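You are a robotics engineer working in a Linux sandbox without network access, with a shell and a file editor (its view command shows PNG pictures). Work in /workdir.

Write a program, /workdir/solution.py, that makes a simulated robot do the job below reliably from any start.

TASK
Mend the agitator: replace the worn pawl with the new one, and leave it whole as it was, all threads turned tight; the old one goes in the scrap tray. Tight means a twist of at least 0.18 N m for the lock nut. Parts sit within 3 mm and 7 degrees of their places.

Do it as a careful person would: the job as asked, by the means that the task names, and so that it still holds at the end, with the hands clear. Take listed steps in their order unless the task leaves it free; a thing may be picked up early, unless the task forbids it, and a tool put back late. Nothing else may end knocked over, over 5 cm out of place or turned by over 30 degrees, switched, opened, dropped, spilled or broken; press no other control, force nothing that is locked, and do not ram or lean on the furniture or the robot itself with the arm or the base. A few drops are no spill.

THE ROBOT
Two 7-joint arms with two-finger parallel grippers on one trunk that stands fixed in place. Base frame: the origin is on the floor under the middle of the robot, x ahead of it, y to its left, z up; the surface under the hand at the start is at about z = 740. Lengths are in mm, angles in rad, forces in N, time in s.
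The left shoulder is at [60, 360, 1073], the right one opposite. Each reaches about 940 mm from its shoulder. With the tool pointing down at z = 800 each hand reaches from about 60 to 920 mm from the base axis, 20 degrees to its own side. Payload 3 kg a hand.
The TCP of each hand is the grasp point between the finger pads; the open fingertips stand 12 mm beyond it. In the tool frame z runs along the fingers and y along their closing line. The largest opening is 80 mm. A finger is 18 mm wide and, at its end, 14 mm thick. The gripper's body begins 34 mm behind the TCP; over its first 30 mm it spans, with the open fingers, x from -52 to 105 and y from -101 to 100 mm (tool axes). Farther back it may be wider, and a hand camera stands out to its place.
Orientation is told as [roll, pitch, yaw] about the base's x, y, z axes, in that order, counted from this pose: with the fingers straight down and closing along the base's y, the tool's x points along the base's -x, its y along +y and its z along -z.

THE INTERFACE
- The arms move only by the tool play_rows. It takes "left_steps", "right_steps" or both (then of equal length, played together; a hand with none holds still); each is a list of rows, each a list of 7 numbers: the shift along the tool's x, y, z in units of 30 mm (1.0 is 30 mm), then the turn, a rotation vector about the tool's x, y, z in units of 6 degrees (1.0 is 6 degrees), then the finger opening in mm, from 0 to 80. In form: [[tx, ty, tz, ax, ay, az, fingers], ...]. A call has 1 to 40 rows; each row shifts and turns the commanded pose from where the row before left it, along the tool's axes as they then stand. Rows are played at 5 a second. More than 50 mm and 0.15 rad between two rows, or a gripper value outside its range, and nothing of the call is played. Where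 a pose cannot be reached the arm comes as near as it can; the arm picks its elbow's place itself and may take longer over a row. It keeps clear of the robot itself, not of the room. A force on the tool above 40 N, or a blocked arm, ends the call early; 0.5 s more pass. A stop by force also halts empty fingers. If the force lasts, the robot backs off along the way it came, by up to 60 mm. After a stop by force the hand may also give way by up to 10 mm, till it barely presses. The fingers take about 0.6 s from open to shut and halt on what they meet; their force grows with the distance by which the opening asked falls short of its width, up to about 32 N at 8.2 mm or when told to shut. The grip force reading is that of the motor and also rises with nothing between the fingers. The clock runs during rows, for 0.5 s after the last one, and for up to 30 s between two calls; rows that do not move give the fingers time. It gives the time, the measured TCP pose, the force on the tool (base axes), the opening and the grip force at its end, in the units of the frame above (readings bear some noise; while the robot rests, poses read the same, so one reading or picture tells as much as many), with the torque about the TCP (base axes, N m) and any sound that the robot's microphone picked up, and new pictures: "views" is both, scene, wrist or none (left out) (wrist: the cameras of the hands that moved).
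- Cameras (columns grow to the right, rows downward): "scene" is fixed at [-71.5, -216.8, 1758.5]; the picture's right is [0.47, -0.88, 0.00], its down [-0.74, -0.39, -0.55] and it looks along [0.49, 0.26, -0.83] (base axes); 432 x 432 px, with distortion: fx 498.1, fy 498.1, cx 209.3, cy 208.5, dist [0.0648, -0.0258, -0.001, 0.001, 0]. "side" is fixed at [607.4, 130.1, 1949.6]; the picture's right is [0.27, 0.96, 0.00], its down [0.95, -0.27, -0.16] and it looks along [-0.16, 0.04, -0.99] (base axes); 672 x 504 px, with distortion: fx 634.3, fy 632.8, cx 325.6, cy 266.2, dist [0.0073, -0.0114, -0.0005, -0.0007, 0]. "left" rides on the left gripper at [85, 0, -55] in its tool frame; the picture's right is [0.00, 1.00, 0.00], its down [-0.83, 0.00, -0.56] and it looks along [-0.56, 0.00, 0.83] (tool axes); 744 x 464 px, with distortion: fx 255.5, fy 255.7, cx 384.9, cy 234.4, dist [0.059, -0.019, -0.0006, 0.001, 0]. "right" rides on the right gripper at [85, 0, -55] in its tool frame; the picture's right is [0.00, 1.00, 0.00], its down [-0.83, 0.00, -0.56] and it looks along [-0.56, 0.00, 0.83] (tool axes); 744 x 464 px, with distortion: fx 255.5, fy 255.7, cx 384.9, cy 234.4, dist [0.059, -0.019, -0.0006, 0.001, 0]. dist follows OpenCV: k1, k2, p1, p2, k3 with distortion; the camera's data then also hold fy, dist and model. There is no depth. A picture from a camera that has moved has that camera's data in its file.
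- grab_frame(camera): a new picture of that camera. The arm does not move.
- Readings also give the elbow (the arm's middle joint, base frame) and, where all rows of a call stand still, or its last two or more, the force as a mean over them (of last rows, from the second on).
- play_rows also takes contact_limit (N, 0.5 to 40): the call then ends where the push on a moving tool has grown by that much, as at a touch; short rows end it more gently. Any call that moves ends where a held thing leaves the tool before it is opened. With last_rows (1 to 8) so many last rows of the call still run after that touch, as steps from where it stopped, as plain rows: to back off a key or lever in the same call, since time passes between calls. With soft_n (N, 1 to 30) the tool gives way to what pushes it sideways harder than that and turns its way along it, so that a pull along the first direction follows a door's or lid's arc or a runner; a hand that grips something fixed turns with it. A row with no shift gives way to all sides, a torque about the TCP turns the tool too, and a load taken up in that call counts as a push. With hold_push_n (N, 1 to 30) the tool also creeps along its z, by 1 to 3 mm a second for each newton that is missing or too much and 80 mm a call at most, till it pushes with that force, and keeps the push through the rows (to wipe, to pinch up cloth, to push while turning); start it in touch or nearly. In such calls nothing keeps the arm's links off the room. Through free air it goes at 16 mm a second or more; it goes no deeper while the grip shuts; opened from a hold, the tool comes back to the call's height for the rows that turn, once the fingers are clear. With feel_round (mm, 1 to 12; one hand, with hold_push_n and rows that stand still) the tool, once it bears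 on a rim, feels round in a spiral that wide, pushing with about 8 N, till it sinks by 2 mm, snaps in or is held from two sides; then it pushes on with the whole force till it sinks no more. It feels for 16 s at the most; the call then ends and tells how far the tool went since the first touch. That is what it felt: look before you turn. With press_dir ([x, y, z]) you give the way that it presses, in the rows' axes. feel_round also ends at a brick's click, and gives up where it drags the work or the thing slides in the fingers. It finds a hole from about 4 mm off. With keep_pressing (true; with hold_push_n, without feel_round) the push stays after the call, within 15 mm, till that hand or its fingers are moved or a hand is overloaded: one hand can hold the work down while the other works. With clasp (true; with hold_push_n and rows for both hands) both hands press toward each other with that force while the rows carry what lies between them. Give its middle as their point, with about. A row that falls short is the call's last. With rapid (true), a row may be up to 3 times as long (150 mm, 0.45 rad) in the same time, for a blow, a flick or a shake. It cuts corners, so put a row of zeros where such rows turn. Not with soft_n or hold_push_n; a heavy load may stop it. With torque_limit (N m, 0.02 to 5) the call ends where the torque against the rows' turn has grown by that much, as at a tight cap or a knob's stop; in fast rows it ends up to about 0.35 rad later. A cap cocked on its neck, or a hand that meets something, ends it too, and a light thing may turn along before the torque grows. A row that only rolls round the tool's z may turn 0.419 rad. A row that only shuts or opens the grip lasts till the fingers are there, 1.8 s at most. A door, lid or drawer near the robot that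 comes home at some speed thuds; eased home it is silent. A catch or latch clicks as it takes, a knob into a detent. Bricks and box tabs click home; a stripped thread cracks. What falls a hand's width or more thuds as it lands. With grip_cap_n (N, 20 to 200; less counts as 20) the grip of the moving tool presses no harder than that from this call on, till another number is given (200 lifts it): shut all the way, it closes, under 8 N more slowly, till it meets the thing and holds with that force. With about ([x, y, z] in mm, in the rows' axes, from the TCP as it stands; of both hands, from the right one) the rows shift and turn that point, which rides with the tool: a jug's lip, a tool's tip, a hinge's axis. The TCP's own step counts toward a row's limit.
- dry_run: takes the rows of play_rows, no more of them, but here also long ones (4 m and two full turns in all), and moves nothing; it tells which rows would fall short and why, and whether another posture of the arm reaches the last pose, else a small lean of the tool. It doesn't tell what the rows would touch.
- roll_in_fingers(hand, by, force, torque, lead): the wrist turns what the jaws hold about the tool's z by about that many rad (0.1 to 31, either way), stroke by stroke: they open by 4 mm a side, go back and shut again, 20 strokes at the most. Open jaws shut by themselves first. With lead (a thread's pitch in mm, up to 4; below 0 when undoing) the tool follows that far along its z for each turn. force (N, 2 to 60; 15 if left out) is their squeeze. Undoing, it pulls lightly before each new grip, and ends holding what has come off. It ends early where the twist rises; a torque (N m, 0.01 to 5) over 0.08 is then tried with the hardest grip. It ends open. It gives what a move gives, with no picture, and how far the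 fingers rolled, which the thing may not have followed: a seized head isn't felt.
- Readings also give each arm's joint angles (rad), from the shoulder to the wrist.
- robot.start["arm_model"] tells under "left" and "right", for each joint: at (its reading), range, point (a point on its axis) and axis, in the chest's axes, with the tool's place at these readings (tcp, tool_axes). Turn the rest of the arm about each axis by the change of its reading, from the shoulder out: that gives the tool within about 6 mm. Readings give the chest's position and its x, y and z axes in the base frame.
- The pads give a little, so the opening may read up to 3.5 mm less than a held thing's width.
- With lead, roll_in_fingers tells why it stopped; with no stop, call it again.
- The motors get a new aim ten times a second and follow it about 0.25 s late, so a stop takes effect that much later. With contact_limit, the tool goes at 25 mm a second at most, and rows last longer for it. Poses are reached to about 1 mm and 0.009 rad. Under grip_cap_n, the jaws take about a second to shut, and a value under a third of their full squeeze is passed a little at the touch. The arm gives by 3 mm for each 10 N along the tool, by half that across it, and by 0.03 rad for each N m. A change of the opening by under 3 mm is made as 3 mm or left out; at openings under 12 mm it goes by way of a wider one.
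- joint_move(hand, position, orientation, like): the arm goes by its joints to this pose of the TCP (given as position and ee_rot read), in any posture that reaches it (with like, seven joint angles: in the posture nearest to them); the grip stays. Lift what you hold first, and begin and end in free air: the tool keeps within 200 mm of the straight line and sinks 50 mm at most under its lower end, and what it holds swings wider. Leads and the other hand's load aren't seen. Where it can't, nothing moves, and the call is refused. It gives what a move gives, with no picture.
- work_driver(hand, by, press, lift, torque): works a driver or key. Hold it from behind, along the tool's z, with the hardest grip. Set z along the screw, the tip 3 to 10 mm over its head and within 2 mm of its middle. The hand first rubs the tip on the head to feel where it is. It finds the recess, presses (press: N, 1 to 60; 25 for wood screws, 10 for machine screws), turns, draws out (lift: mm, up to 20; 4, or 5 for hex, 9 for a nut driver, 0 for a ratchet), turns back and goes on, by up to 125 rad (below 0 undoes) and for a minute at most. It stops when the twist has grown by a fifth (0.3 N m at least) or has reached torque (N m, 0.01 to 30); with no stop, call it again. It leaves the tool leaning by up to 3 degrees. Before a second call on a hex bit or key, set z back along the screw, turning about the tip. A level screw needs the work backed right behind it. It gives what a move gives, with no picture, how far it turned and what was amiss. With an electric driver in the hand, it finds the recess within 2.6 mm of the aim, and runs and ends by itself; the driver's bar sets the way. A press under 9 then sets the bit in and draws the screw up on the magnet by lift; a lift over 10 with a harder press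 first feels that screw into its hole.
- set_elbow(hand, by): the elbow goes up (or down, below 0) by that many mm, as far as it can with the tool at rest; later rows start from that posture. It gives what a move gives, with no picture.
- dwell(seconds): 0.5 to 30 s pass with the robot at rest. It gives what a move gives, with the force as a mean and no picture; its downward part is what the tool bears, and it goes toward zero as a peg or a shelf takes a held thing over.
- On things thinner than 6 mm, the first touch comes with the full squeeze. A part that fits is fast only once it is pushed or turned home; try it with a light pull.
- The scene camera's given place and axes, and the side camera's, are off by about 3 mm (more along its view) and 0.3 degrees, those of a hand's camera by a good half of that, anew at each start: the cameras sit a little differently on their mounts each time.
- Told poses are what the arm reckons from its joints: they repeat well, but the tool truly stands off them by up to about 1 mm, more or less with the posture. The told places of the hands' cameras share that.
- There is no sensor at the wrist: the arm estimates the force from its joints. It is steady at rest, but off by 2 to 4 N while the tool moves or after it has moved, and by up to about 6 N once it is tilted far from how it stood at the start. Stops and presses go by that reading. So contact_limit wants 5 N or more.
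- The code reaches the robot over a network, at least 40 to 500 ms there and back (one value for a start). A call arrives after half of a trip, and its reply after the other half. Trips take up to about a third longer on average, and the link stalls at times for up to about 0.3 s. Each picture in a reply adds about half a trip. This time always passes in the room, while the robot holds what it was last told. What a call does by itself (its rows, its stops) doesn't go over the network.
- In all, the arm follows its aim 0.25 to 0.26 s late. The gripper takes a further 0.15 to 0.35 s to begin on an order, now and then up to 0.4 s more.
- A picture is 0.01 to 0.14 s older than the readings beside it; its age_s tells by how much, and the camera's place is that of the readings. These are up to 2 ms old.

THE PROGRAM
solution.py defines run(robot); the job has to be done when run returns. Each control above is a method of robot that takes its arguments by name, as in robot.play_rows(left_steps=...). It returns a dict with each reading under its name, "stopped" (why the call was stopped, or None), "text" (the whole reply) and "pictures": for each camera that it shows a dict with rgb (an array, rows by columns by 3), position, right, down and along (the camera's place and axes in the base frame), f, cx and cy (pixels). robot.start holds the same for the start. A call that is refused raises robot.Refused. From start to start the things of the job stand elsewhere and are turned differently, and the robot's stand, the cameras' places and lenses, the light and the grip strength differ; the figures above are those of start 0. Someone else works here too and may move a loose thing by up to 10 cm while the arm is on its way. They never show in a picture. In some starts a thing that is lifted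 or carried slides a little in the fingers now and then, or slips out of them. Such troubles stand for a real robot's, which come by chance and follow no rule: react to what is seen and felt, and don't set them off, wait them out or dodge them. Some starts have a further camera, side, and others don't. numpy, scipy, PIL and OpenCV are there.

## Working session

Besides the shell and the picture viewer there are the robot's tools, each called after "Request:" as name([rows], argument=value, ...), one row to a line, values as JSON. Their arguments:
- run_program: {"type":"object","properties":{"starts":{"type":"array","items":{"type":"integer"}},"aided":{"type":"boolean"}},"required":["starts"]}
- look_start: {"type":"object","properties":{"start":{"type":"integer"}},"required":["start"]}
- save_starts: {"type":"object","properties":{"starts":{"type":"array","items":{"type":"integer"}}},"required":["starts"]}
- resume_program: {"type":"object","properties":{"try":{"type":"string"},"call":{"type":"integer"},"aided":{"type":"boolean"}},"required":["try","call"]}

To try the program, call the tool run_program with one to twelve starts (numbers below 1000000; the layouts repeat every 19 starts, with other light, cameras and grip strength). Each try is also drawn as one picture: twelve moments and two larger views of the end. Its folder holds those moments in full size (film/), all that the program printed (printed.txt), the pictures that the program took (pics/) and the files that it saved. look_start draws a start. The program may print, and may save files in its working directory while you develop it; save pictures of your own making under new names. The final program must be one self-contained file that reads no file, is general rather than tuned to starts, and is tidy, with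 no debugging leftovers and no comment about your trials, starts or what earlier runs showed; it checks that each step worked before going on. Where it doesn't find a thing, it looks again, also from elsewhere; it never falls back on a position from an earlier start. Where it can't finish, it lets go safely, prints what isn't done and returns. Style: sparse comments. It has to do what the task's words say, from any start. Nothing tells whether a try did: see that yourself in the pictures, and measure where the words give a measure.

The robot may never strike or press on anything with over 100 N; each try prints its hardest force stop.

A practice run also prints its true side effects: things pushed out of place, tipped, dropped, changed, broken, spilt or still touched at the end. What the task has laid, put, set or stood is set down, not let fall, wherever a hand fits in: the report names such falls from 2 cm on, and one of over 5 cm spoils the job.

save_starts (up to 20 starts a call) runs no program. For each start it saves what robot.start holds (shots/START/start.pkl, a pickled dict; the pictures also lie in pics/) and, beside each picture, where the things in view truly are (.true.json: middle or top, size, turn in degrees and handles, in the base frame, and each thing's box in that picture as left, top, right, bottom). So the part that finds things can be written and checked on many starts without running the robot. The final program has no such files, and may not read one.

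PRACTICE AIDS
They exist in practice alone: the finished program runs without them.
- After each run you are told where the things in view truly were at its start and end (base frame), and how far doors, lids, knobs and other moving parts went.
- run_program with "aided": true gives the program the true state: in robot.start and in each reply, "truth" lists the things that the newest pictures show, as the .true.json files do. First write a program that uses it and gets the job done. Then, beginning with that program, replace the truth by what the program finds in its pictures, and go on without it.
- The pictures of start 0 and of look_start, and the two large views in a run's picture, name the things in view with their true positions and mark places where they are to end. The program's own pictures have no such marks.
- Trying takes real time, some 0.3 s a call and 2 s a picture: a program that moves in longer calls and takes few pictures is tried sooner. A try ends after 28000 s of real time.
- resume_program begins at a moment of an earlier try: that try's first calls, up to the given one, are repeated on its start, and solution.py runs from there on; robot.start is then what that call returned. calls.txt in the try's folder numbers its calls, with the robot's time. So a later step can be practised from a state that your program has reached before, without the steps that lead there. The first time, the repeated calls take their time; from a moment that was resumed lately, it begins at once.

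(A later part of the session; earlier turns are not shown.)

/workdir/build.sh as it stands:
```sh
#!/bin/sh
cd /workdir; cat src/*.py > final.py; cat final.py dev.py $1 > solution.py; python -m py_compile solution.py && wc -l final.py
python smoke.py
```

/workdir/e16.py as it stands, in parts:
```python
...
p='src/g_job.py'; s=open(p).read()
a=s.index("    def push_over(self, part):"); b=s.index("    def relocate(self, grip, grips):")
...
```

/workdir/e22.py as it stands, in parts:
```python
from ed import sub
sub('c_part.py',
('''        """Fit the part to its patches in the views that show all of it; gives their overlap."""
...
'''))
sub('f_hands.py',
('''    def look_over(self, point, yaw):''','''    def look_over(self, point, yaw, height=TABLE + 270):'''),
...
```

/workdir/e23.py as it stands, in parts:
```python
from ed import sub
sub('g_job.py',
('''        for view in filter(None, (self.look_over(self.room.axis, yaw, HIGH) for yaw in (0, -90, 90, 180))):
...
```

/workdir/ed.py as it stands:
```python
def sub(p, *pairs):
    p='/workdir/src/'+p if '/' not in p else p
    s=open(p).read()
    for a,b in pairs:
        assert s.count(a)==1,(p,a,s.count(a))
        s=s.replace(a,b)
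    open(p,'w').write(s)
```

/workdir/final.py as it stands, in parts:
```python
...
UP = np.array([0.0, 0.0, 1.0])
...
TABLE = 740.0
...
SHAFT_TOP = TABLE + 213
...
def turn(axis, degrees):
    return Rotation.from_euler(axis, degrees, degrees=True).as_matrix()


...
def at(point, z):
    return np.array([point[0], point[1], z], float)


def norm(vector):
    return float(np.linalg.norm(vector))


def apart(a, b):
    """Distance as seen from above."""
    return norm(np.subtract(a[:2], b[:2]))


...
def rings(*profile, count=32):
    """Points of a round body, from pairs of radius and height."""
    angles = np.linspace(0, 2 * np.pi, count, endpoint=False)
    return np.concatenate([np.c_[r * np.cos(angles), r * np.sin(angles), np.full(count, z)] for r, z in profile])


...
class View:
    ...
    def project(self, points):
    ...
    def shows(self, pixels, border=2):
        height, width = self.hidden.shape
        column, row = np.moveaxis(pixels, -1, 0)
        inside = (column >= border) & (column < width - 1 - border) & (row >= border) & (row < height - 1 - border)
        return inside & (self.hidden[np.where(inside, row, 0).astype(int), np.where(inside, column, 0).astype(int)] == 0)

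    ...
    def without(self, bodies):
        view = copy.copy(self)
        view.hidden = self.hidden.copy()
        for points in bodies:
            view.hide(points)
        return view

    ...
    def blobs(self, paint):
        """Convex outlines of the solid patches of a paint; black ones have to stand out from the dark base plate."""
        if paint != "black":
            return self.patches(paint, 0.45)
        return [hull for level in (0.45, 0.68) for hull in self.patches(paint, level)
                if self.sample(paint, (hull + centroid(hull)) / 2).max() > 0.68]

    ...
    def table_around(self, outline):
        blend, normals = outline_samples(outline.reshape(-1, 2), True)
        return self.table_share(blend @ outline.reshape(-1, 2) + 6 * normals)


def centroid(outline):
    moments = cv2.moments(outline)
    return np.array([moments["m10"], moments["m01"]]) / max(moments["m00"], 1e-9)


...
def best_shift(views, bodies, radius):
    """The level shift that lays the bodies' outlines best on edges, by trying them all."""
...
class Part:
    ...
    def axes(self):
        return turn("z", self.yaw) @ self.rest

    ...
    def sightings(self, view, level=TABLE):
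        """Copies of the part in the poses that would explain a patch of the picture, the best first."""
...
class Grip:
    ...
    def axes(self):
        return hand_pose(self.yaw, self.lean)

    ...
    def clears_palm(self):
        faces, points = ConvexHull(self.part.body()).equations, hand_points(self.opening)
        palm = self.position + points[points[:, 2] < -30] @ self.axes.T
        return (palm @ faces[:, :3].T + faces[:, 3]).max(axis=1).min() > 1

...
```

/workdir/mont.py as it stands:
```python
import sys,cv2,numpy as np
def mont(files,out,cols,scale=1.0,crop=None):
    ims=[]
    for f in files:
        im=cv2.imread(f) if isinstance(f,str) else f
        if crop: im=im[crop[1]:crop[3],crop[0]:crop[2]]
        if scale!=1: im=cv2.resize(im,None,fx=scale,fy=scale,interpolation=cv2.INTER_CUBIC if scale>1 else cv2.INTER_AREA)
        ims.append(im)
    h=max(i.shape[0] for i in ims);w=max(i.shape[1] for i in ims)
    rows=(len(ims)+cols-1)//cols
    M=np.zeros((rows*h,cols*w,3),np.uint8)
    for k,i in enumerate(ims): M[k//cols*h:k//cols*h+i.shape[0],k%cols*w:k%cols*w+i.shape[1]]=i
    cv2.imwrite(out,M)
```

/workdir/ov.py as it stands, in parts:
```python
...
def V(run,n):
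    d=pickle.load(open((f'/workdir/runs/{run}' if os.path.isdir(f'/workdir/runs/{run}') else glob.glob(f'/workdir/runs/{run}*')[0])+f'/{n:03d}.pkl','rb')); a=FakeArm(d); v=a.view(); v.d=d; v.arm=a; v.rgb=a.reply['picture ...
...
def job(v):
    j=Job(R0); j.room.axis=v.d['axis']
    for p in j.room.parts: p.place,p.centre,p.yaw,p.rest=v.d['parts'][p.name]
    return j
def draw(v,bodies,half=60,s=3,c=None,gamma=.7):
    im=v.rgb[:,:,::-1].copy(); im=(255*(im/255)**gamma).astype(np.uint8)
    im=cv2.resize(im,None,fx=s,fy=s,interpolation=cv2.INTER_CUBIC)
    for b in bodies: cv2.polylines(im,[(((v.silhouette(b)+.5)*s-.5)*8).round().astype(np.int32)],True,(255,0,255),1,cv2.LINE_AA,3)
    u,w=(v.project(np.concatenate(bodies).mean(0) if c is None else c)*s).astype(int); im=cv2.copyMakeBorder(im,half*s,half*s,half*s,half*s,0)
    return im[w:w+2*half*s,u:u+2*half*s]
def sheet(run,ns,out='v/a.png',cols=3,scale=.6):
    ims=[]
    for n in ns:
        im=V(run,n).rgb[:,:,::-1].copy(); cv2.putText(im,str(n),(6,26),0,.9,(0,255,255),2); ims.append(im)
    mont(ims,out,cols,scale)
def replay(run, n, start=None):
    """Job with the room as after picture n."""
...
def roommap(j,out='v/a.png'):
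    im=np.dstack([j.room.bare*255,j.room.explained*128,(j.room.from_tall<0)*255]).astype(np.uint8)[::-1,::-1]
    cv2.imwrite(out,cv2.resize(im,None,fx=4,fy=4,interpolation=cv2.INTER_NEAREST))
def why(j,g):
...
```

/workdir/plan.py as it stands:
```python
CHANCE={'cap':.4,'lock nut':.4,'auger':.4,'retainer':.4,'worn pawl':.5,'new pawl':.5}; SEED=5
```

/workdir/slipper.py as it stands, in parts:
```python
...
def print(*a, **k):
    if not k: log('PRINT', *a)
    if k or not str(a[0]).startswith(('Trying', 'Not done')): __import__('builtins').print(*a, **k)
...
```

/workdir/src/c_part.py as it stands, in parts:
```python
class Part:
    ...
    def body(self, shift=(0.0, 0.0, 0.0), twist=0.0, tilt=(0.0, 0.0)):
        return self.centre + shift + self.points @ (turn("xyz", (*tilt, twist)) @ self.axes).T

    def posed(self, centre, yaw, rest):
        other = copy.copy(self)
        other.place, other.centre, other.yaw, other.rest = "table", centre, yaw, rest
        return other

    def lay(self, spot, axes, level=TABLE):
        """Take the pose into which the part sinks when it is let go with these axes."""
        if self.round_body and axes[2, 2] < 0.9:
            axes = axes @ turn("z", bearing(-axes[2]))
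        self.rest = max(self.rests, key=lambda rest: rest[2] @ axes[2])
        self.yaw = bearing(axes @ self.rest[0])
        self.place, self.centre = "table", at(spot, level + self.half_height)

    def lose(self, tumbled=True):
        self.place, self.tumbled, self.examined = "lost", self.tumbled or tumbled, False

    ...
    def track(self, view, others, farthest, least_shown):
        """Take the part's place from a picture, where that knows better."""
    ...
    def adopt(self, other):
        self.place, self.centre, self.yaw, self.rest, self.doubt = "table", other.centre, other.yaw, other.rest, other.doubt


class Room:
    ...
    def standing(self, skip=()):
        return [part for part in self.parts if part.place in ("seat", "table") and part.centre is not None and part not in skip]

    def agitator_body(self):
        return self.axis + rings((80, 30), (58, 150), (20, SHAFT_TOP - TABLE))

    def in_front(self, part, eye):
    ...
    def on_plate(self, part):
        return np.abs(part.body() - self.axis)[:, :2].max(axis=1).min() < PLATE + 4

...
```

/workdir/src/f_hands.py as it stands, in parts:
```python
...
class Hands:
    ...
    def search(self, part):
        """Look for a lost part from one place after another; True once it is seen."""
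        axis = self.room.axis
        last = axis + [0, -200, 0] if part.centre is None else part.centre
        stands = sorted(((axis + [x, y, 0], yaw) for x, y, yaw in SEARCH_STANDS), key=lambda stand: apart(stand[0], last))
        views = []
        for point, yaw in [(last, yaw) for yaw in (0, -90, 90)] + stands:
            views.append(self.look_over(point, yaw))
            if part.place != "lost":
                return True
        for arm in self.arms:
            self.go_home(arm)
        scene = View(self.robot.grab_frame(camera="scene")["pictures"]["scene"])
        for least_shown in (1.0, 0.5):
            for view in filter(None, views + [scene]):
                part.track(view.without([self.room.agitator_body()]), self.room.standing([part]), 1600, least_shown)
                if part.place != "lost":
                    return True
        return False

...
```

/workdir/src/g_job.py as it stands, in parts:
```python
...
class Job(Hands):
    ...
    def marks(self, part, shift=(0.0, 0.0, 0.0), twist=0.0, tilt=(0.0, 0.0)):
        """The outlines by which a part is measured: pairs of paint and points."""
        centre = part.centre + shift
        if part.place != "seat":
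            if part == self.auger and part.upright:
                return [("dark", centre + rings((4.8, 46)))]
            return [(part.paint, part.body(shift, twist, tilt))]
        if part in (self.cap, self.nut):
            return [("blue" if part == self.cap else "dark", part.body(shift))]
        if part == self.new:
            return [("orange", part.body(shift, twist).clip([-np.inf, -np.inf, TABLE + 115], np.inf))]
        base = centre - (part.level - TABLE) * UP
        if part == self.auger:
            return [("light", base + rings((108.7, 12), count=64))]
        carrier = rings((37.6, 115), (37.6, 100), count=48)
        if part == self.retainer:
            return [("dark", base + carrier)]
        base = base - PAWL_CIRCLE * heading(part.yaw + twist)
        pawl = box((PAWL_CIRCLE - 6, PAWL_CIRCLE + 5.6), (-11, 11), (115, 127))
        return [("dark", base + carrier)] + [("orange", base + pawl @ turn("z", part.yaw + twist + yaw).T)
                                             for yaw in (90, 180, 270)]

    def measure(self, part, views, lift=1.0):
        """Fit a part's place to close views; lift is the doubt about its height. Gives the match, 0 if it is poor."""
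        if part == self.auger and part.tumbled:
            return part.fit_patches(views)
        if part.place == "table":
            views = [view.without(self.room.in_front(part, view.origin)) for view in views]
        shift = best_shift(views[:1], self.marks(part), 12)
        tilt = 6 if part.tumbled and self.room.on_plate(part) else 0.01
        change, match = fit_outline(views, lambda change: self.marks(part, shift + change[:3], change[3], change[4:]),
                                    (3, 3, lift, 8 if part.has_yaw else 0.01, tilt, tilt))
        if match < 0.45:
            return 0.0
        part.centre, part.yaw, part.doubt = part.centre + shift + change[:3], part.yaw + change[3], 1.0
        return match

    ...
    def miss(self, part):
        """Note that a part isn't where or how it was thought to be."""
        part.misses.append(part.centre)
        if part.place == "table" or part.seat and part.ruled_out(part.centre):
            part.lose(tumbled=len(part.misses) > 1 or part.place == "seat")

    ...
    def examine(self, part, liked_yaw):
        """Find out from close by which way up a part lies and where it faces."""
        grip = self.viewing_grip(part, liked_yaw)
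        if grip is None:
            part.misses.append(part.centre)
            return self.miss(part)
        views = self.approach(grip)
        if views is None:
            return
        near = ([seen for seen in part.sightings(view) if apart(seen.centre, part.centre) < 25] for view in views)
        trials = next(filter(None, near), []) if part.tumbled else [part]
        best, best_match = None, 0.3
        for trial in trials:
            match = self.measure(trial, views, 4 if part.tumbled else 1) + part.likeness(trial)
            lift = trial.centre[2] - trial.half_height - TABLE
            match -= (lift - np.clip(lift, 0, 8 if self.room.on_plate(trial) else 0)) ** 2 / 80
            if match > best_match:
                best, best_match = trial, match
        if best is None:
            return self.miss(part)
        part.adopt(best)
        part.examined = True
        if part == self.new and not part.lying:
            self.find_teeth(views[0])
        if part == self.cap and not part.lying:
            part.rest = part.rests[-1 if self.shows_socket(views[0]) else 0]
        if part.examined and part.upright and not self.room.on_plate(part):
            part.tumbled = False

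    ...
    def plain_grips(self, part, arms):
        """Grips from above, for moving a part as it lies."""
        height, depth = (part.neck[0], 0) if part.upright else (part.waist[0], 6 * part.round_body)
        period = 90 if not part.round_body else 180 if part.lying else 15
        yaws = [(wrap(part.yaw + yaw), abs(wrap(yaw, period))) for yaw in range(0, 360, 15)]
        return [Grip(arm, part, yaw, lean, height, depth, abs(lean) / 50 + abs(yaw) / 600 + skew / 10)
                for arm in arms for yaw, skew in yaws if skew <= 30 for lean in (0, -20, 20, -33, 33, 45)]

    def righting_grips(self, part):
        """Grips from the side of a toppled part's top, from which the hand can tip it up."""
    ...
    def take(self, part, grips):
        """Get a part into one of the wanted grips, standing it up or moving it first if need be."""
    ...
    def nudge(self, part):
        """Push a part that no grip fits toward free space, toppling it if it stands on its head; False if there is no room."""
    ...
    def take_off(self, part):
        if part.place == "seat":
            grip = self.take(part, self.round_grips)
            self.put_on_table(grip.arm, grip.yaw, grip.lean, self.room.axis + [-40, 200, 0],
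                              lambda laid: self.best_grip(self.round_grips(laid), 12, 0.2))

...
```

View /workdir/v/a.png

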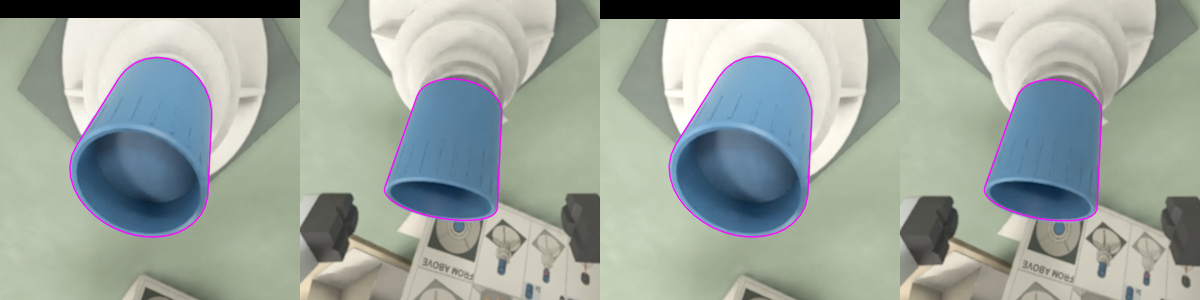

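```bash
cd /workdir && cat > e24.py <<'EOF'
from ed import sub
sub('c_part.py',
('''    def lay(self, spot, axes, level=TABLE):''','''    def guesses(self):
        """Copies of the part where it is thought to be: upright, as last seen and on its head."""
        return [self.posed(at(self.centre, TABLE - (self.points @ rest[2]).min()), self.yaw, rest)
                for rest in (self.rests[0], self.rest, self.rests[-1])]

    def lay(self, spot, axes, level=TABLE):'''),
('''    def agitator_body(self):
        return self.axis + rings((80, 30), (58, 150), (20, SHAFT_TOP - TABLE))
''','''    def agitator_body(self, skirt=False):
        return self.axis + rings((112, 14) if skirt else (80, 30), (58, 150), (20, SHAFT_TOP - TABLE))
'''))
sub('f_hands.py',
('''        for least_shown in (1.0, 0.5):
            for view in filter(None, views + [scene]):
                part.track(view.without([self.room.agitator_body()]), self.room.standing([part]), 1600, least_shown)
''','''        for least_shown, skirt in ((1.0, False), (0.5, False), (0.5, True)):
            for view in filter(None, views + [scene]):
                part.track(view.without([self.room.agitator_body(skirt)]), self.room.standing([part]), 1600, least_shown)
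'''))
sub('g_job.py',
('''"dark", part.body(shift))]''','''"dark", part.body(shift, twist, tilt))]'''),
('''        shift = best_shift(views[:1], self.marks(part), 12)
        tilt = 6 if part.tumbled and self.room.on_plate(part) else 0.01
''','''        cocked = part == self.cap and part.place == "seat" and part.misses
        shift = best_shift(views[:1], self.marks(part), 24 if cocked else 12)
        tilt = 7 if cocked or part.tumbled and self.room.on_plate(part) else 0.01
'''),
('''        part.centre, part.yaw, part.doubt = part.centre + shift + change[:3], part.yaw + change[3], 1.0
''','''        shift += change[:3] + part.neck[0] * (turn("xy", change[4:]) @ UP - UP)
        part.centre, part.yaw, part.doubt = part.centre + shift, part.yaw + change[3], 1.0
'''),
('''        trials = next(filter(None, near), []) if part.tumbled else [part]
''','''        on_plate = self.room.on_plate(part)
        trials = next(filter(None, near), part.guesses() if on_plate else []) if part.tumbled else [part]
'''),
('''        if best is None:
            return self.miss(part)
        part.adopt(best)
''','''        if best is None:
            # Against the skirt, which is as white, the auger has no outline.
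            if part == self.auger and on_plate:
                self.nudge(part)
            return self.miss(part)
        part.adopt(best)
'''),
('''        if part.place == "seat":
            grip = self.take(part, self.round_grips)
''','''        if part.place != "table" or self.room.on_plate(part):
            grip = self.take(part, self.round_grips)
'''))
EOF
python e24.py && ./build.sh "slipper.py plan.py" && rm -rf runs/029* runs/030* runs/031* runs/032* && cat > t.py <<'EOF'
from ov import *
run='037_start104'
for n in range(27,38):
    v=V(run,n); j=job(v); p=j.auger; p.lose(); t=v.d['truth']['agitator auger'][0]
    p.track(v.without([j.room.agitator_body(True)]), j.room.standing([p]), 1600, .5)
    print(n,p.place,(p.centre-t).round(),round(p.tilt),p.yaw)
EOF
python t.py
```

```text
1756 final.py
smoke ok, first call joint_move
27 table [ 5.  1. -4.] 120 280
28 table [-0.  5. -4.] 120 260
29 table [12. 18. -3.] 0 0.0
30 table [ 1.  4. -4.] 120 270
31 table [ 6. 19. -4.] 120 110
32 lost [-85.  93. 116.] 0 0.0
33 table [ 7.  7. 13.] 41 160
34 lost [-85.  93. 116.] 0 0.0
35 lost [-85.  93. 116.] 0 0.0
36 lost [-85.  93. 116.] 0 0.0
37 lost [-85.  93. 116.] 0 0.0
```

Request:
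run_program(starts=[3,9,109,105,104,102], aided=true)

```text
start 3: the program ran to its end; ended at 1746 s after 935 calls; force stops 0; side effects: none; picture: runs/038_start3/film.png
truly, at the start (base frame, mm): new pawl middle [575.0, 1.0, 748.0], turned 112.0 degrees; agitator auger middle [560.0, 160.0, 883.0], turned -90.0 degrees; softener cap middle [560.0, 160.0, 952.0], turned -90.0 degrees; scrap tray top [503.0, -96.0, 744.0], turned -84.0 degrees; scrap tray middle [503.0, -96.0, 754.0], turned -84.0 degrees
truly, at the end (base frame, mm): new pawl middle [575.0, 1.0, 748.0], turned 112.0 degrees; ratchet pawl middle [560.0, 134.0, 858.0], turned -90.0 degrees; ratchet pawl middle [586.0, 161.0, 858.0], turned 0.0 degrees; ratchet pawl middle [560.0, 186.0, 858.0], turned 90.0 degrees; pawl retainer middle [560.0, 161.0, 877.0], turned -92.0 degrees; agitator auger middle [623.0, 301.0, 790.0], turned 146.0 degrees; lock nut middle [510.0, 510.0, 748.0], turned -121.0 degrees; softener cap middle [533.0, 458.0, 770.0], turned -100.0 degrees; scrap tray top [503.0, -96.0, 744.0], turned -84.0 degrees
Stopped: the auger could not be found.

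start 9: the program ran to its end; ended at 336 s after 81 calls; force stops 0; side effects: none; picture: runs/038_start9/film.png
truly, at the start (base frame, mm): new pawl middle [525.0, -64.0, 748.0], turned 104.0 degrees; agitator auger middle [610.0, 160.0, 883.0], turned -90.0 degrees; softener cap middle [610.0, 160.0, 952.0], turned -90.0 degrees; scrap tray top [684.0, -19.0, 744.0], turned -180.0 degrees; agitator base middle [610.0, 160.0, 847.0], turned -90.0 degrees; scrap tray middle [684.0, -19.0, 754.0], turned -180.0 degrees
truly, at the end (base frame, mm): new pawl middle [525.0, -64.0, 748.0], turned 104.0 degrees; ratchet pawl middle [610.0, 134.0, 858.0], turned -90.0 degrees; ratchet pawl middle [636.0, 160.0, 858.0], turned 0.0 degrees; ratchet pawl middle [610.0, 186.0, 858.0], turned 91.0 degrees; pawl retainer middle [610.0, 160.0, 877.0], turned -91.0 degrees; agitator auger middle [774.0, 261.0, 784.0], turned -40.0 degrees; lock nut middle [661.0, 360.0, 748.0], turned -64.0 degrees; softener cap middle [552.0, 502.0, 770.0], turned -139.0 degrees; worn pawl middle [584.0, 160.0, 858.0], turned 180.0 degrees; scrap tray top [684.0, -19.0, 744.0], turned -180.0 degrees
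Stopped: the auger could not be gripped.

start 109: the program ran to its end; ended at 1169 s after 590 calls; force stops 0; side effects: ag pawl worn was dropped, not set down; picture: runs/038_start109/film.png
truly, at the start (base frame, mm): new pawl middle [400.0, 110.0, 748.0], turned 127.0 degrees; agitator auger middle [560.0, 110.0, 883.0], turned -90.0 degrees; softener cap middle [560.0, 110.0, 952.0], turned -90.0 degrees; scrap tray top [493.0, -198.0, 744.0], turned -52.0 degrees; leaflet middle [851.0, 367.0, 873.0], turned -97.0 degrees
truly, at the end (base frame, mm): new pawl middle [400.0, 110.0, 748.0], turned 127.0 degrees; ratchet pawl middle [560.0, 84.0, 858.0], turned -90.0 degrees; ratchet pawl middle [585.0, 110.0, 858.0], turned 0.0 degrees; ratchet pawl middle [559.0, 136.0, 858.0], turned 89.0 degrees; pawl retainer middle [569.0, 449.0, 750.0], turned -77.0 degrees; agitator auger middle [791.0, -219.0, 782.0], turned -146.0 degrees; lock nut middle [600.0, 329.0, 748.0], turned -119.0 degrees; softener cap middle [452.0, 350.0, 769.0], turned -103.0 degrees; worn pawl middle [334.0, -468.0, 746.0], turned -132.0 degrees; scrap tray top [493.0, -198.0, 744.0], turned -52.0 degrees
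Stopped: the worn pawl could not be found.

start 105: the program ran to its end; ended at 972 s after 411 calls; force stops 0; side effects: none; picture: runs/038_start105/film.png
truly, at the start (base frame, mm): new pawl middle [573.0, -141.0, 748.0], turned -61.0 degrees; agitator auger middle [760.0, 110.0, 883.0], turned -90.0 degrees; softener cap middle [760.0, 110.0, 952.0], turned -90.0 degrees; scrap tray top [823.0, -106.0, 744.0], turned 166.0 degrees
truly, at the end (base frame, mm): new pawl middle [733.0, 111.0, 858.0], turned 180.0 degrees; agitator auger middle [760.0, 110.0, 883.0], turned -91.0 degrees; softener cap middle [760.0, 110.0, 952.0], turned -90.0 degrees; worn pawl middle [822.0, -113.0, 752.0], turned -100.0 degrees; scrap tray top [823.0, -106.0, 744.0], turned 166.0 degrees
The agitator is mended.

start 104: the program ran to its end; ended at 498 s after 200 calls; force stops 0; side effects: none; picture: runs/038_start104/film.png
truly, at the start (base frame, mm): new pawl middle [525.0, -64.0, 748.0], turned 104.0 degrees; agitator auger middle [610.0, 160.0, 883.0], turned -90.0 degrees; softener cap middle [610.0, 160.0, 952.0], turned -90.0 degrees; scrap tray top [684.0, -19.0, 744.0], turned -180.0 degrees; scrap tray middle [684.0, -19.0, 754.0], turned -180.0 degrees
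truly, at the end (base frame, mm): new pawl middle [525.0, -64.0, 748.0], turned 104.0 degrees; ratchet pawl middle [610.0, 134.0, 858.0], turned -90.0 degrees; ratchet pawl middle [636.0, 160.0, 858.0], turned 0.0 degrees; pawl retainer middle [610.0, 160.0, 877.0], turned -90.0 degrees; agitator auger middle [887.0, 237.0, 783.0], turned -66.0 degrees; lock nut middle [500.0, 483.0, 748.0], turned -142.0 degrees; softener cap middle [547.0, 526.0, 770.0], turned -53.0 degrees; worn pawl middle [584.0, 160.0, 858.0], turned 180.0 degrees; scrap tray top [684.0, -19.0, 744.0], turned -180.0 degrees
Stopped: the auger could not be gripped.

start 102: the program ran to its end; ended at 1813 s after 789 calls; force stops 0; side effects: none; picture: runs/038_start102/film.png
truly, at the start (base frame, mm): new pawl middle [593.0, -22.0, 748.0], turned -7.0 degrees; agitator auger middle [660.0, 310.0, 883.0], turned -90.0 degrees; softener cap middle [660.0, 310.0, 952.0], turned -90.0 degrees; scrap tray top [727.0, 94.0, 744.0], turned -60.0 degrees
truly, at the end (base frame, mm): new pawl middle [634.0, 310.0, 858.0], turned 179.0 degrees; agitator auger middle [660.0, 309.0, 883.0], turned -92.0 degrees; softener cap middle [660.0, 310.0, 952.0], turned -90.0 degrees; worn pawl middle [726.0, 92.0, 752.0], turned -160.0 degrees; scrap tray top [728.0, 93.0, 744.0], turned -60.0 degrees
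The agitator is mended.
```

```bash
cd /workdir; python drops.py 038 | cut -c1-260
```

```text
038_start102 
   L228 new pawl [-86,-233,46] -> [-71,-308,8] t0: 0 
   L284 new pawl [-91,-209,46] -> [-89,-285,6] t90: 90 
   L337 NAT new pawl [-110,-330,364] -> [4,-267,9] t180: WRONG180/90@43 nogrip 180 > 90 > 0 > OK 
   L559 NAT new pawl [-79,148,64] -> [-82,198,6] t90: 90 
   L611 NAT new pawl [-179,260,46] -> [-214,267,6] t90: 90 > 180 > 90 > 0 > OK 
   L877 retainer [0,4,249] -> [0,0,137] t0: MISS@108 MISS@115 MISS@125 notfound OK
038_start104 
   L39 cap [1,1,244] -> [0,0,213] t0: notfound OK 
   L181 auger [-18,221,205] -> [159,21,44] t121: 120 120 120 Stopped: the auger could not be gripped.
038_start105 
   L371 cap [-1,0,274] -> [0,1,213] t0: MISS@58 MISS@70 notfound OK
038_start109 
   L45 cap [-20,220,84] -> [-108,240,29] t90: 90 
   L127 auger [3,100,314] -> [20,18,188] t40: notfound > 0 OK 
   L280 auger [69,-39,314] -> [231,-329,42] t117: MISS@44 120 
   L395 worn pawl [-65,-308,229] -> [-226,-578,6] t90: notfound nogrip nogrip notfound notfound nogrip nogrip notfound Stopped: the worn pawl could not be found.
038_start3 
   L102 auger [-10,96,314] -> [-12,145,49] t170: MISS@27 MISS@41 MISS@55 MISS@69 MISS@83 notfound nogrip nogrip notfound MISS@131 MISS@145 MISS@159 MISS@173 notfound nogrip nogrip notfound Stopped: the auger could not be found.
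038_start9 
   L99 auger [-17,96,314] -> [164,101,44] t119: 120 Stopped: the auger could not be gripped.
```

```bash
cd /workdir && sed -n '99,420p' runs/038_start9/log.txt | grep -v '^  #' | grep -v '^    pic' | cut -c1-170 | head -20; echo; sed -n '181,520p' runs/038_start104/log.txt | grep -v '^  #' | grep -v '^    pic' | grep -v measure | cut -c1-170 | head -44
```

```text
TOSS auger h=[-18.  95. 273.] t=306
!! travel Dropped the auger slipped out of the fingers
!! put_on_table Dropped the auger slipped out of the fingers
!! take_off Dropped the auger slipped out of the fingers
PRINT Trying again: the auger slipped out of the fingers.
      truth pawl retainer [610.0, 160.0, 877.0] -91.0 0
      truth agitator auger [774.0, 261.0, 784.0] -40.0 119
      truth softener cap [552.0, 502.0, 770.0] -139.0 0
      truth worn pawl [584.0, 160.0, 858.0] 180.0 0
      truth leaflet [831.0, 580.0, 873.0] -78.0 0
* track cap table [552.9 501.4 770.3] yaw 0 tilt 0 ERR [ 0.9 -0.6  0.3] 139 ttilt 0
* track auger table [774.2 259.5 784.7] yaw 100 tilt 120 ERR [ 0.2 -1.5  0.7] 140 ttilt 119
* search DONE True ['auger'] t=313.9 (0.2cpu)
* measure pics [15, 16, 17] match 0.68 auger table [772.3 260.3 784.7] yaw 101 tilt 120 ERR [-1.7 -0.7  0.7] 141 ttilt 119 (0.0cpu)
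* measure pics [15, 16, 17] match 0.68 auger table [769.9 263.9 802.3] yaw 104 tilt 41 ERR [-4.1  2.9 18.3] 144 ttilt 119 (0.0cpu)
* measure pics [15, 16, 17] match 0.68 auger table [774.6 250.5 786. ] yaw 100 tilt 0 ERR [  0.6 -10.5   2. ] 140 ttilt 119 (0.0cpu)
* measure pics [15, 16, 17] match 0.68 auger table [771.4 258.1 786. ] yaw 100 tilt 180 ERR [-2.6 -2.9  2. ] 140 ttilt 119 (0.0cpu)
* examine True tumbled True pic 17 auger table [772.3 260.3 784.7] yaw 101 tilt 120 ERR [-1.7 -0.7  0.7] 141 ttilt 119 (0.6cpu)
* recover DONE  [] t=324.4 (0.8cpu)
* nudge DONE False ['auger'] t=324.4 (0.8cpu)

TOSS auger h=[-19. 219. 164.] t=381
!! travel Dropped the auger slipped out of the fingers
!! put_on_table Dropped the auger slipped out of the fingers
!! take_off Dropped the auger slipped out of the fingers
PRINT Trying again: the auger slipped out of the fingers.
      truth pawl retainer [610.0, 160.0, 877.0] -90.0 0
      truth agitator auger [769.0, 181.0, 784.0] -16.0 121
      truth lock nut [500.0, 483.0, 748.0] -142.0 0
      truth softener cap [547.0, 526.0, 770.0] -53.0 0
      truth worn pawl [584.0, 160.0, 858.0] 180.0 0
* track cap table [547.4 525.1 770.3] yaw 0 tilt 0 ERR [ 0.4 -0.9  0.3] 53 ttilt 0
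* track lock nut table [500.6 483.9 748. ] yaw -111 tilt 0 ERR [0.6 0.9 0. ] 31 ttilt 0
* track auger table [770.6 181.2 784.7] yaw 90 tilt 120 ERR [1.6 0.2 0.7] 106 ttilt 121
* search DONE True ['auger'] t=401.1 (0.7cpu)
* examine True tumbled True pic 33 auger table [776.8 166.7 784.7] yaw 328 tilt 120 ERR [  7.8 -14.3   0.7] -16 ttilt 121 (0.6cpu)
* recover DONE  [] t=408.5 (1.3cpu)
* nudge DONE True ['auger'] t=431.3 (2.8cpu)
      truth agitator auger [830.0, 219.0, 784.0] -15.0 121
* track auger table [828.5 218.3 784.7] yaw 100 tilt 120 ERR [-1.5 -0.7  0.7] 115 ttilt 121
* search DONE True ['auger'] t=437.1 (0.2cpu)
* examine True tumbled True pic 37 auger table [829.6 218.1 784.7] yaw 101 tilt 120 ERR [-0.4 -0.9  0.7] 116 ttilt 121 (1.1cpu)
* nudge DONE True ['auger'] t=465.3 (3.5cpu)
      truth agitator auger [887.0, 237.0, 783.0] -66.0 118
* track auger table [887.6 235.2 784.7] yaw 160 tilt 120 ERR [ 0.6 -1.8  1.7] -134 ttilt 118
* search DONE True ['auger'] t=468.7 (0.2cpu)
* examine True tumbled True pic 41 auger table [888.3 236.1 784.7] yaw 157 tilt 120 ERR [ 1.3 -0.9  1.7] -137 ttilt 118 (3.3cpu)
* nudge DONE False ['auger'] t=485.0 (3.0cpu)
!! take_off Failed the auger could not be gripped
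PRINT Stopped: the auger could not be gripped.
PRINT Not done: take off the auger; take off the retainer; find the worn pawl; put the worn pawl in the scrap tray; fit the new pawl; refit the retainer; refit the auger;
* withdraw DONE  [] t=498.2 (0.0cpu)
```

```bash
cd /workdir && cat > t.py <<'EOF'
from ov import *
j=replay('038_start9',17,9); p=j.auger
p.place='table'; p.tumbled=p.examined=True; p.centre=np.array([772.3,260.3,784.7]); p.yaw=101; p.rest=p.rests[1]
print('axis dir',p.axes[:,2])
for g in j.righting_grips(p)+j.plain_grips(p,j.arms):
    if g.arm.side=='left' and g.cost<0.9: print(round(g.cost,2),g.clears_palm(),end=' '); why(j,g)
roommap(j)
EOF
python t.py | cut -c1-230 | head -30
```

```text
axis dir [-0.17  0.85 -0.5 ]
0.0 True left 101 50 hand -49(o0 [ -30.  -76. -100.]) ease 0.77 fore -26(o0 b8) | hand -63(o0 [ -30. -101.  -64.]) ease 1.04 fore -28(o0 b8) | hand -49(o0 [ -30.  -76. -100.]) ease 0.99 fore -26(o0 b8)
0.0 True left -79 -33 hand -31(o0 [  30.   76. -100.]) ease 0.83 fore -26(o0 b8) | hand -33(o0 [  30.   76. -100.]) ease 1.08 fore 13(o0 b8) | hand -31(o0 [  30.   76. -100.]) ease 1.03 fore -16(o0 b8)
0.2 True left 101 43 hand -42(o0 [ -30.  -76. -100.]) ease 0.80 fore -28(o0 b8) | hand -57(o0 [ -30. -101.  -64.]) ease 0.93 fore -11(o0 b8) | hand -42(o0 [ -30.  -76. -100.]) ease 1.01 fore -28(o0 b8)
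0.2 False left -79 -25 hand -27(o0 [   0.   55. -230.]) ease 0.83 fore -29(o0 b8) | hand -22(o0 [  30.   50. -100.]) ease 1.09 fore 27(o0 b8) | hand -19(o0 [  30.   76. -100.]) ease 1.04 fore -2(o0 b8)
0.4 True left 101 35 hand -33(o0 [ -30.  -76. -100.]) ease 0.82 fore -28(o0 b8) | hand -50(o0 [-30. -76. -64.]) ease 0.82 fore 9(o0 b8) | hand -33(o0 [ -30.  -76. -100.]) ease 0.79 fore -20(o0 b8)
0.75 True left 86 50 hand -74(o0 [  -0.  -55. -230.]) ease 0.66 fore -77(o0 b8) | hand -62(o0 [ -30. -101. -100.]) ease 0.86 fore -30(o0 b8) | hand -50(o0 [ -37.  -37. -160.]) ease 0.87 fore -57(o0 b8)
0.75 True left -94 -33 hand -55(o0 [  39.   39. -230.]) ease 0.75 fore -59(o0 b8) | hand -35(o0 [110.  20. -72.]) ease 0.98 fore 13(o0 b8) | hand -27(o0 [110.  20. -72.]) ease 0.95 fore -16(o0 b8)
0.75 True left 116 50 hand -45(o0 [ -30. -101.  -64.]) ease 0.84 fore 14(o0 b1) | hand -48(o0 [   0. -101.  -34.]) ease 1.07 fore 25(o0 b8) | hand -45(o0 [ -30. -101.  -64.]) ease 1.06 fore 16(o0 b8)
0.75 True left -64 -33 hand -50(o0 [  30.  101. -100.]) ease 0.87 fore 4(o0 b8) | hand -50(o0 [ 30. 101. -64.]) ease 1.15 fore 13(o0 b8) | hand -50(o0 [  30.  101. -100.]) ease 1.09 fore 4(o0 b8)
0.17 False left 101 0 hand 22(o7 [ 19. 101. -34.]) ease 0.42 fore 10(o12 b1) | hand 5(o0 [ -30. -101.  -64.]) ease 0.43 fore 44(o0 b8) | hand 25(o0 [ -37.  -37. -105.]) ease 0.40 fore 17(o0 b8)
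0.57 False left 101 -20 hand 13(o7 [ 19. 101. -34.]) ease 0.13 fore -18(o12 b2) | hand 41(o0 [-52. -18. -44.]) ease 0.17 fore 74(o12 b1) | hand 40(o0 [-52. -18. -44.]) ease 0.16 fore 48(o12 b1)
0.57 False left 101 20 hand -23(o0 [  -0.  -55. -230.]) ease 0.59 fore -27(o0 b8) | hand -31(o0 [-30. -76. -64.]) ease 0.58 fore 31(o0 b8) | hand -10(o0 [ -30.  -76. -100.]) ease 0.55 fore 5(o0 b8)
0.83 False left 101 -33 hand 9(o7 [ 19. 101. -34.]) ease 0.01 fore -44(o12 b2) | hand 56(o10 [ 19. 101. -34.]) ease 0.06 fore 50(o12 b1) | hand 49(o0 [ -9. -40.  12.]) ease 0.06 fore 25(o12 b1)
0.83 True left 101 33 hand -28(o0 [ -30.  -76. -100.]) ease 0.82 fore -26(o0 b8) | hand -47(o0 [-30. -76. -64.]) ease 0.79 fore 9(o0 b8) | hand -28(o0 [ -30.  -76. -100.]) ease 0.76 fore -16(o0 b8)
0.13 False left -79 0 hand 12(o0 [ 93.  20. -49.]) ease 0.82 fore 10(o12 b1) | hand 11(o0 [110.  20. -72.]) ease 1.01 fore 44(o0 b8) | hand 12(o0 [ 93.  20. -49.]) ease 1.02 fore 17(o0 b8)
0.53 False left -79 -20 hand -23(o0 [   0.   55. -230.]) ease 0.83 fore -27(o0 b8) | hand -11(o0 [  30.   76. -100.]) ease 1.09 fore 31(o0 b8) | hand -10(o0 [  30.   76. -100.]) ease 1.04 fore 5(o0 b8)
0.53 False left -79 20 hand 13(o0 [110.  20. -72.]) ease 0.74 fore -15(o12 b1) | hand 31(o0 [110.  20. -72.]) ease 0.81 fore 81(o12 b1) | hand 13(o0 [110.  20. -72.]) ease 0.90 fore 55(o12 b1)
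0.79 True left -79 -33 hand -28(o0 [  30.   76. -100.]) ease 0.82 fore -26(o0 b8) | hand -37(o0 [  30.   76. -100.]) ease 1.08 fore 9(o0 b8) | hand -28(o0 [  30.   76. -100.]) ease 1.03 fore -16(o0 b8)
0.79 False left -79 33 hand 9(o7 [ -19. -101.  -34.]) ease 0.65 fore -32(o12 b2) | hand 53(o3 [ -19. -101.  -34.]) ease 0.63 fore 59(o12 b1) | hand 28(o0 [110.  20. -72.]) ease 0.77 fore 34(o12 b1)
```

View /workdir/v/a.png

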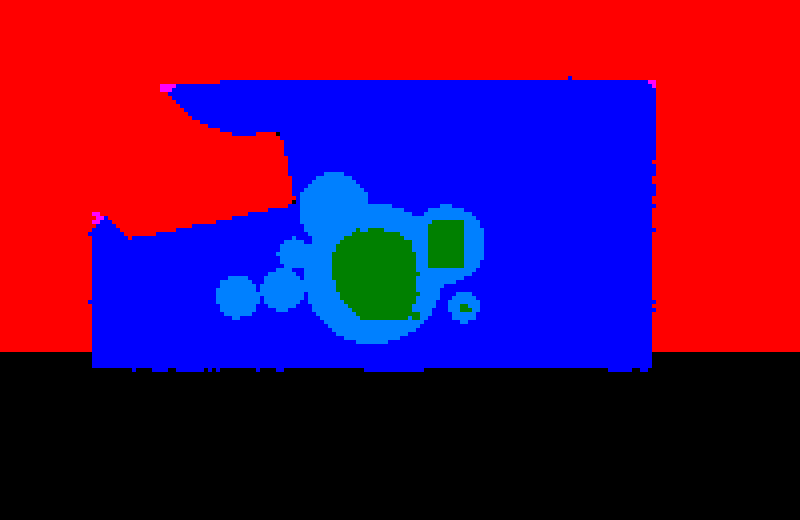

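```bash
cd /workdir && sed -n '395,520p' runs/038_start109/log.txt | grep 'pic\|truth worn\|search' | cut -c1-100 | head -20 | tr '\n' ';'; cat > t.py <<'EOF'
from ov import *
ims=[]
run='038_start109'; t=np.array([334,-468,746.])
for n in range(52,72):
    v=V(run,n); j=job(v); p=j.worn; p.tumbled=True
    u=v.project(t)
    if v.shows(u,3) and (t-v.origin)@v.axes[2]>0:
        near=[b for b in v.blobs(p.paint) if norm(centroid(b)-u)<25]
        s=[x for x in p.sightings(v) if apart(x.centre,t)<30]
        print(run,n,u.round(),(v.origin-j.room.axis).round(),[(round(cv2.contourArea(b)),round(v.table_around(b),2)) for b in near],[round(x.tilt) for x in s])
        im=draw(v,[t+rings((1,0))],half=40,s=4); cv2.putText(im,str(n),(4,22),0,.7,(0,255,255),2); ims.append(im)
        u=u.astype(int); P=np.pad(v.paints['brown'],40); ims.append(cv2.resize(cv2.cvtColor((P[u[1]:u[1]+80,u[0]:u[0]+80]*255).astype(np.uint8),8),(320,320)))
mont(ims[:12],'v/a.png',6,.6)
EOF
python t.py
```

```text
      truth worn pawl [334.0, -468.0, 746.0] -132.0 90;    pic 55 ;    pic 56 ;    pic 57 ;    pic 58 ;    pic 59 ;    pic 60 ;    pic 61 ;    pic 62 ;    pic 63 ;    pic 64 ;    pic 65 ;* search DONE False ['worn pawl'] t=750.2 (2.4cpu);    pic 66 ;* in_tray False pic 66 (0.0cpu);    pic 67 ;    pic 68 ;* measure pics [67, 68] match 0.81 worn pawl seat [533.4 109.7 858.3] yaw 180 tilt 0 ERR [199.4 577.;    pic 69 ;    pic 70 ;038_start109 56 [296. 298.] [ -68. -225.  325.] [] []
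038_start109 58 [74. 74.] [-245. -262.  326.] [] []
038_start109 61 [310.  77.] [-243. -503.  323.] [] []
```

View /workdir/v/a.png

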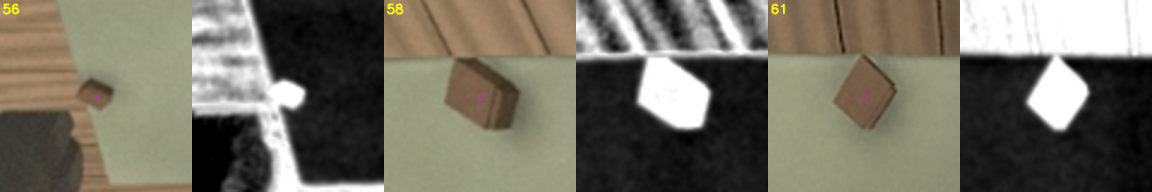

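```bash
cd /workdir && sed -n '102,330p' runs/038_start3/log.txt | grep -v '^  #' | grep -v '^    pic' | grep -v measure | cut -c1-170 | head -24; cat > t.py <<'EOF'
from ov import *
sheet('038_start3',[14,15,16,25,26,27],cols=3,scale=.55)
EOF
python t.py
```

```text
TOSS auger h=[-10.  95. 274.] t=289
!! travel Dropped the auger slipped out of the fingers
!! put_on_table Dropped the auger slipped out of the fingers
!! take_off Dropped the auger slipped out of the fingers
PRINT Trying again: the auger slipped out of the fingers.
      truth pawl retainer [560.0, 161.0, 877.0] -92.0 0
      truth agitator auger [548.0, 305.0, 789.0] 105.0 170
      truth softener cap [533.0, 458.0, 770.0] -100.0 0
      truth worn pawl [534.0, 160.0, 858.0] -180.0 0
* track cap table [531.5 457.4 770.3] yaw -0 tilt 0 ERR [-1.5 -0.6  0.3] 100 ttilt 0
* track auger table [557.8 306.6 802.3] yaw 300 tilt 41 ERR [ 9.8  1.6 13.3] -165 ttilt 170
* search DONE True ['auger'] t=385.2 (2.2cpu)
* nudge DONE True ['auger'] t=410.2 (0.8cpu)
* miss DONE  ['auger'] t=410.2 (0.0cpu)
* examine False tumbled True pic 27 auger lost [557.8 306.6 802.3] yaw 300 tilt 41 ERR [ 9.8  1.6 13.3] -165 ttilt 170 (1.9cpu)
      truth agitator auger [623.0, 301.0, 790.0] 146.0 169
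* track auger table [632.2 301.2 802.3] yaw 300 tilt 41 ERR [ 9.2  0.2 12.3] 154 ttilt 169
* search DONE True ['auger'] t=488.6 (1.8cpu)
* nudge DONE False ['auger'] t=500.6 (0.1cpu)
* miss DONE  ['auger'] t=500.6 (0.0cpu)
* examine False tumbled True pic 41 auger lost [632.2 301.2 802.3] yaw 300 tilt 41 ERR [ 9.2  0.2 12.3] 154 ttilt 169 (0.9cpu)
* search DONE True ['auger'] t=584.1 (2.0cpu)
* nudge DONE False ['auger'] t=596.5 (0.2cpu)
* miss DONE  ['auger'] t=596.5 (0.0cpu)
```

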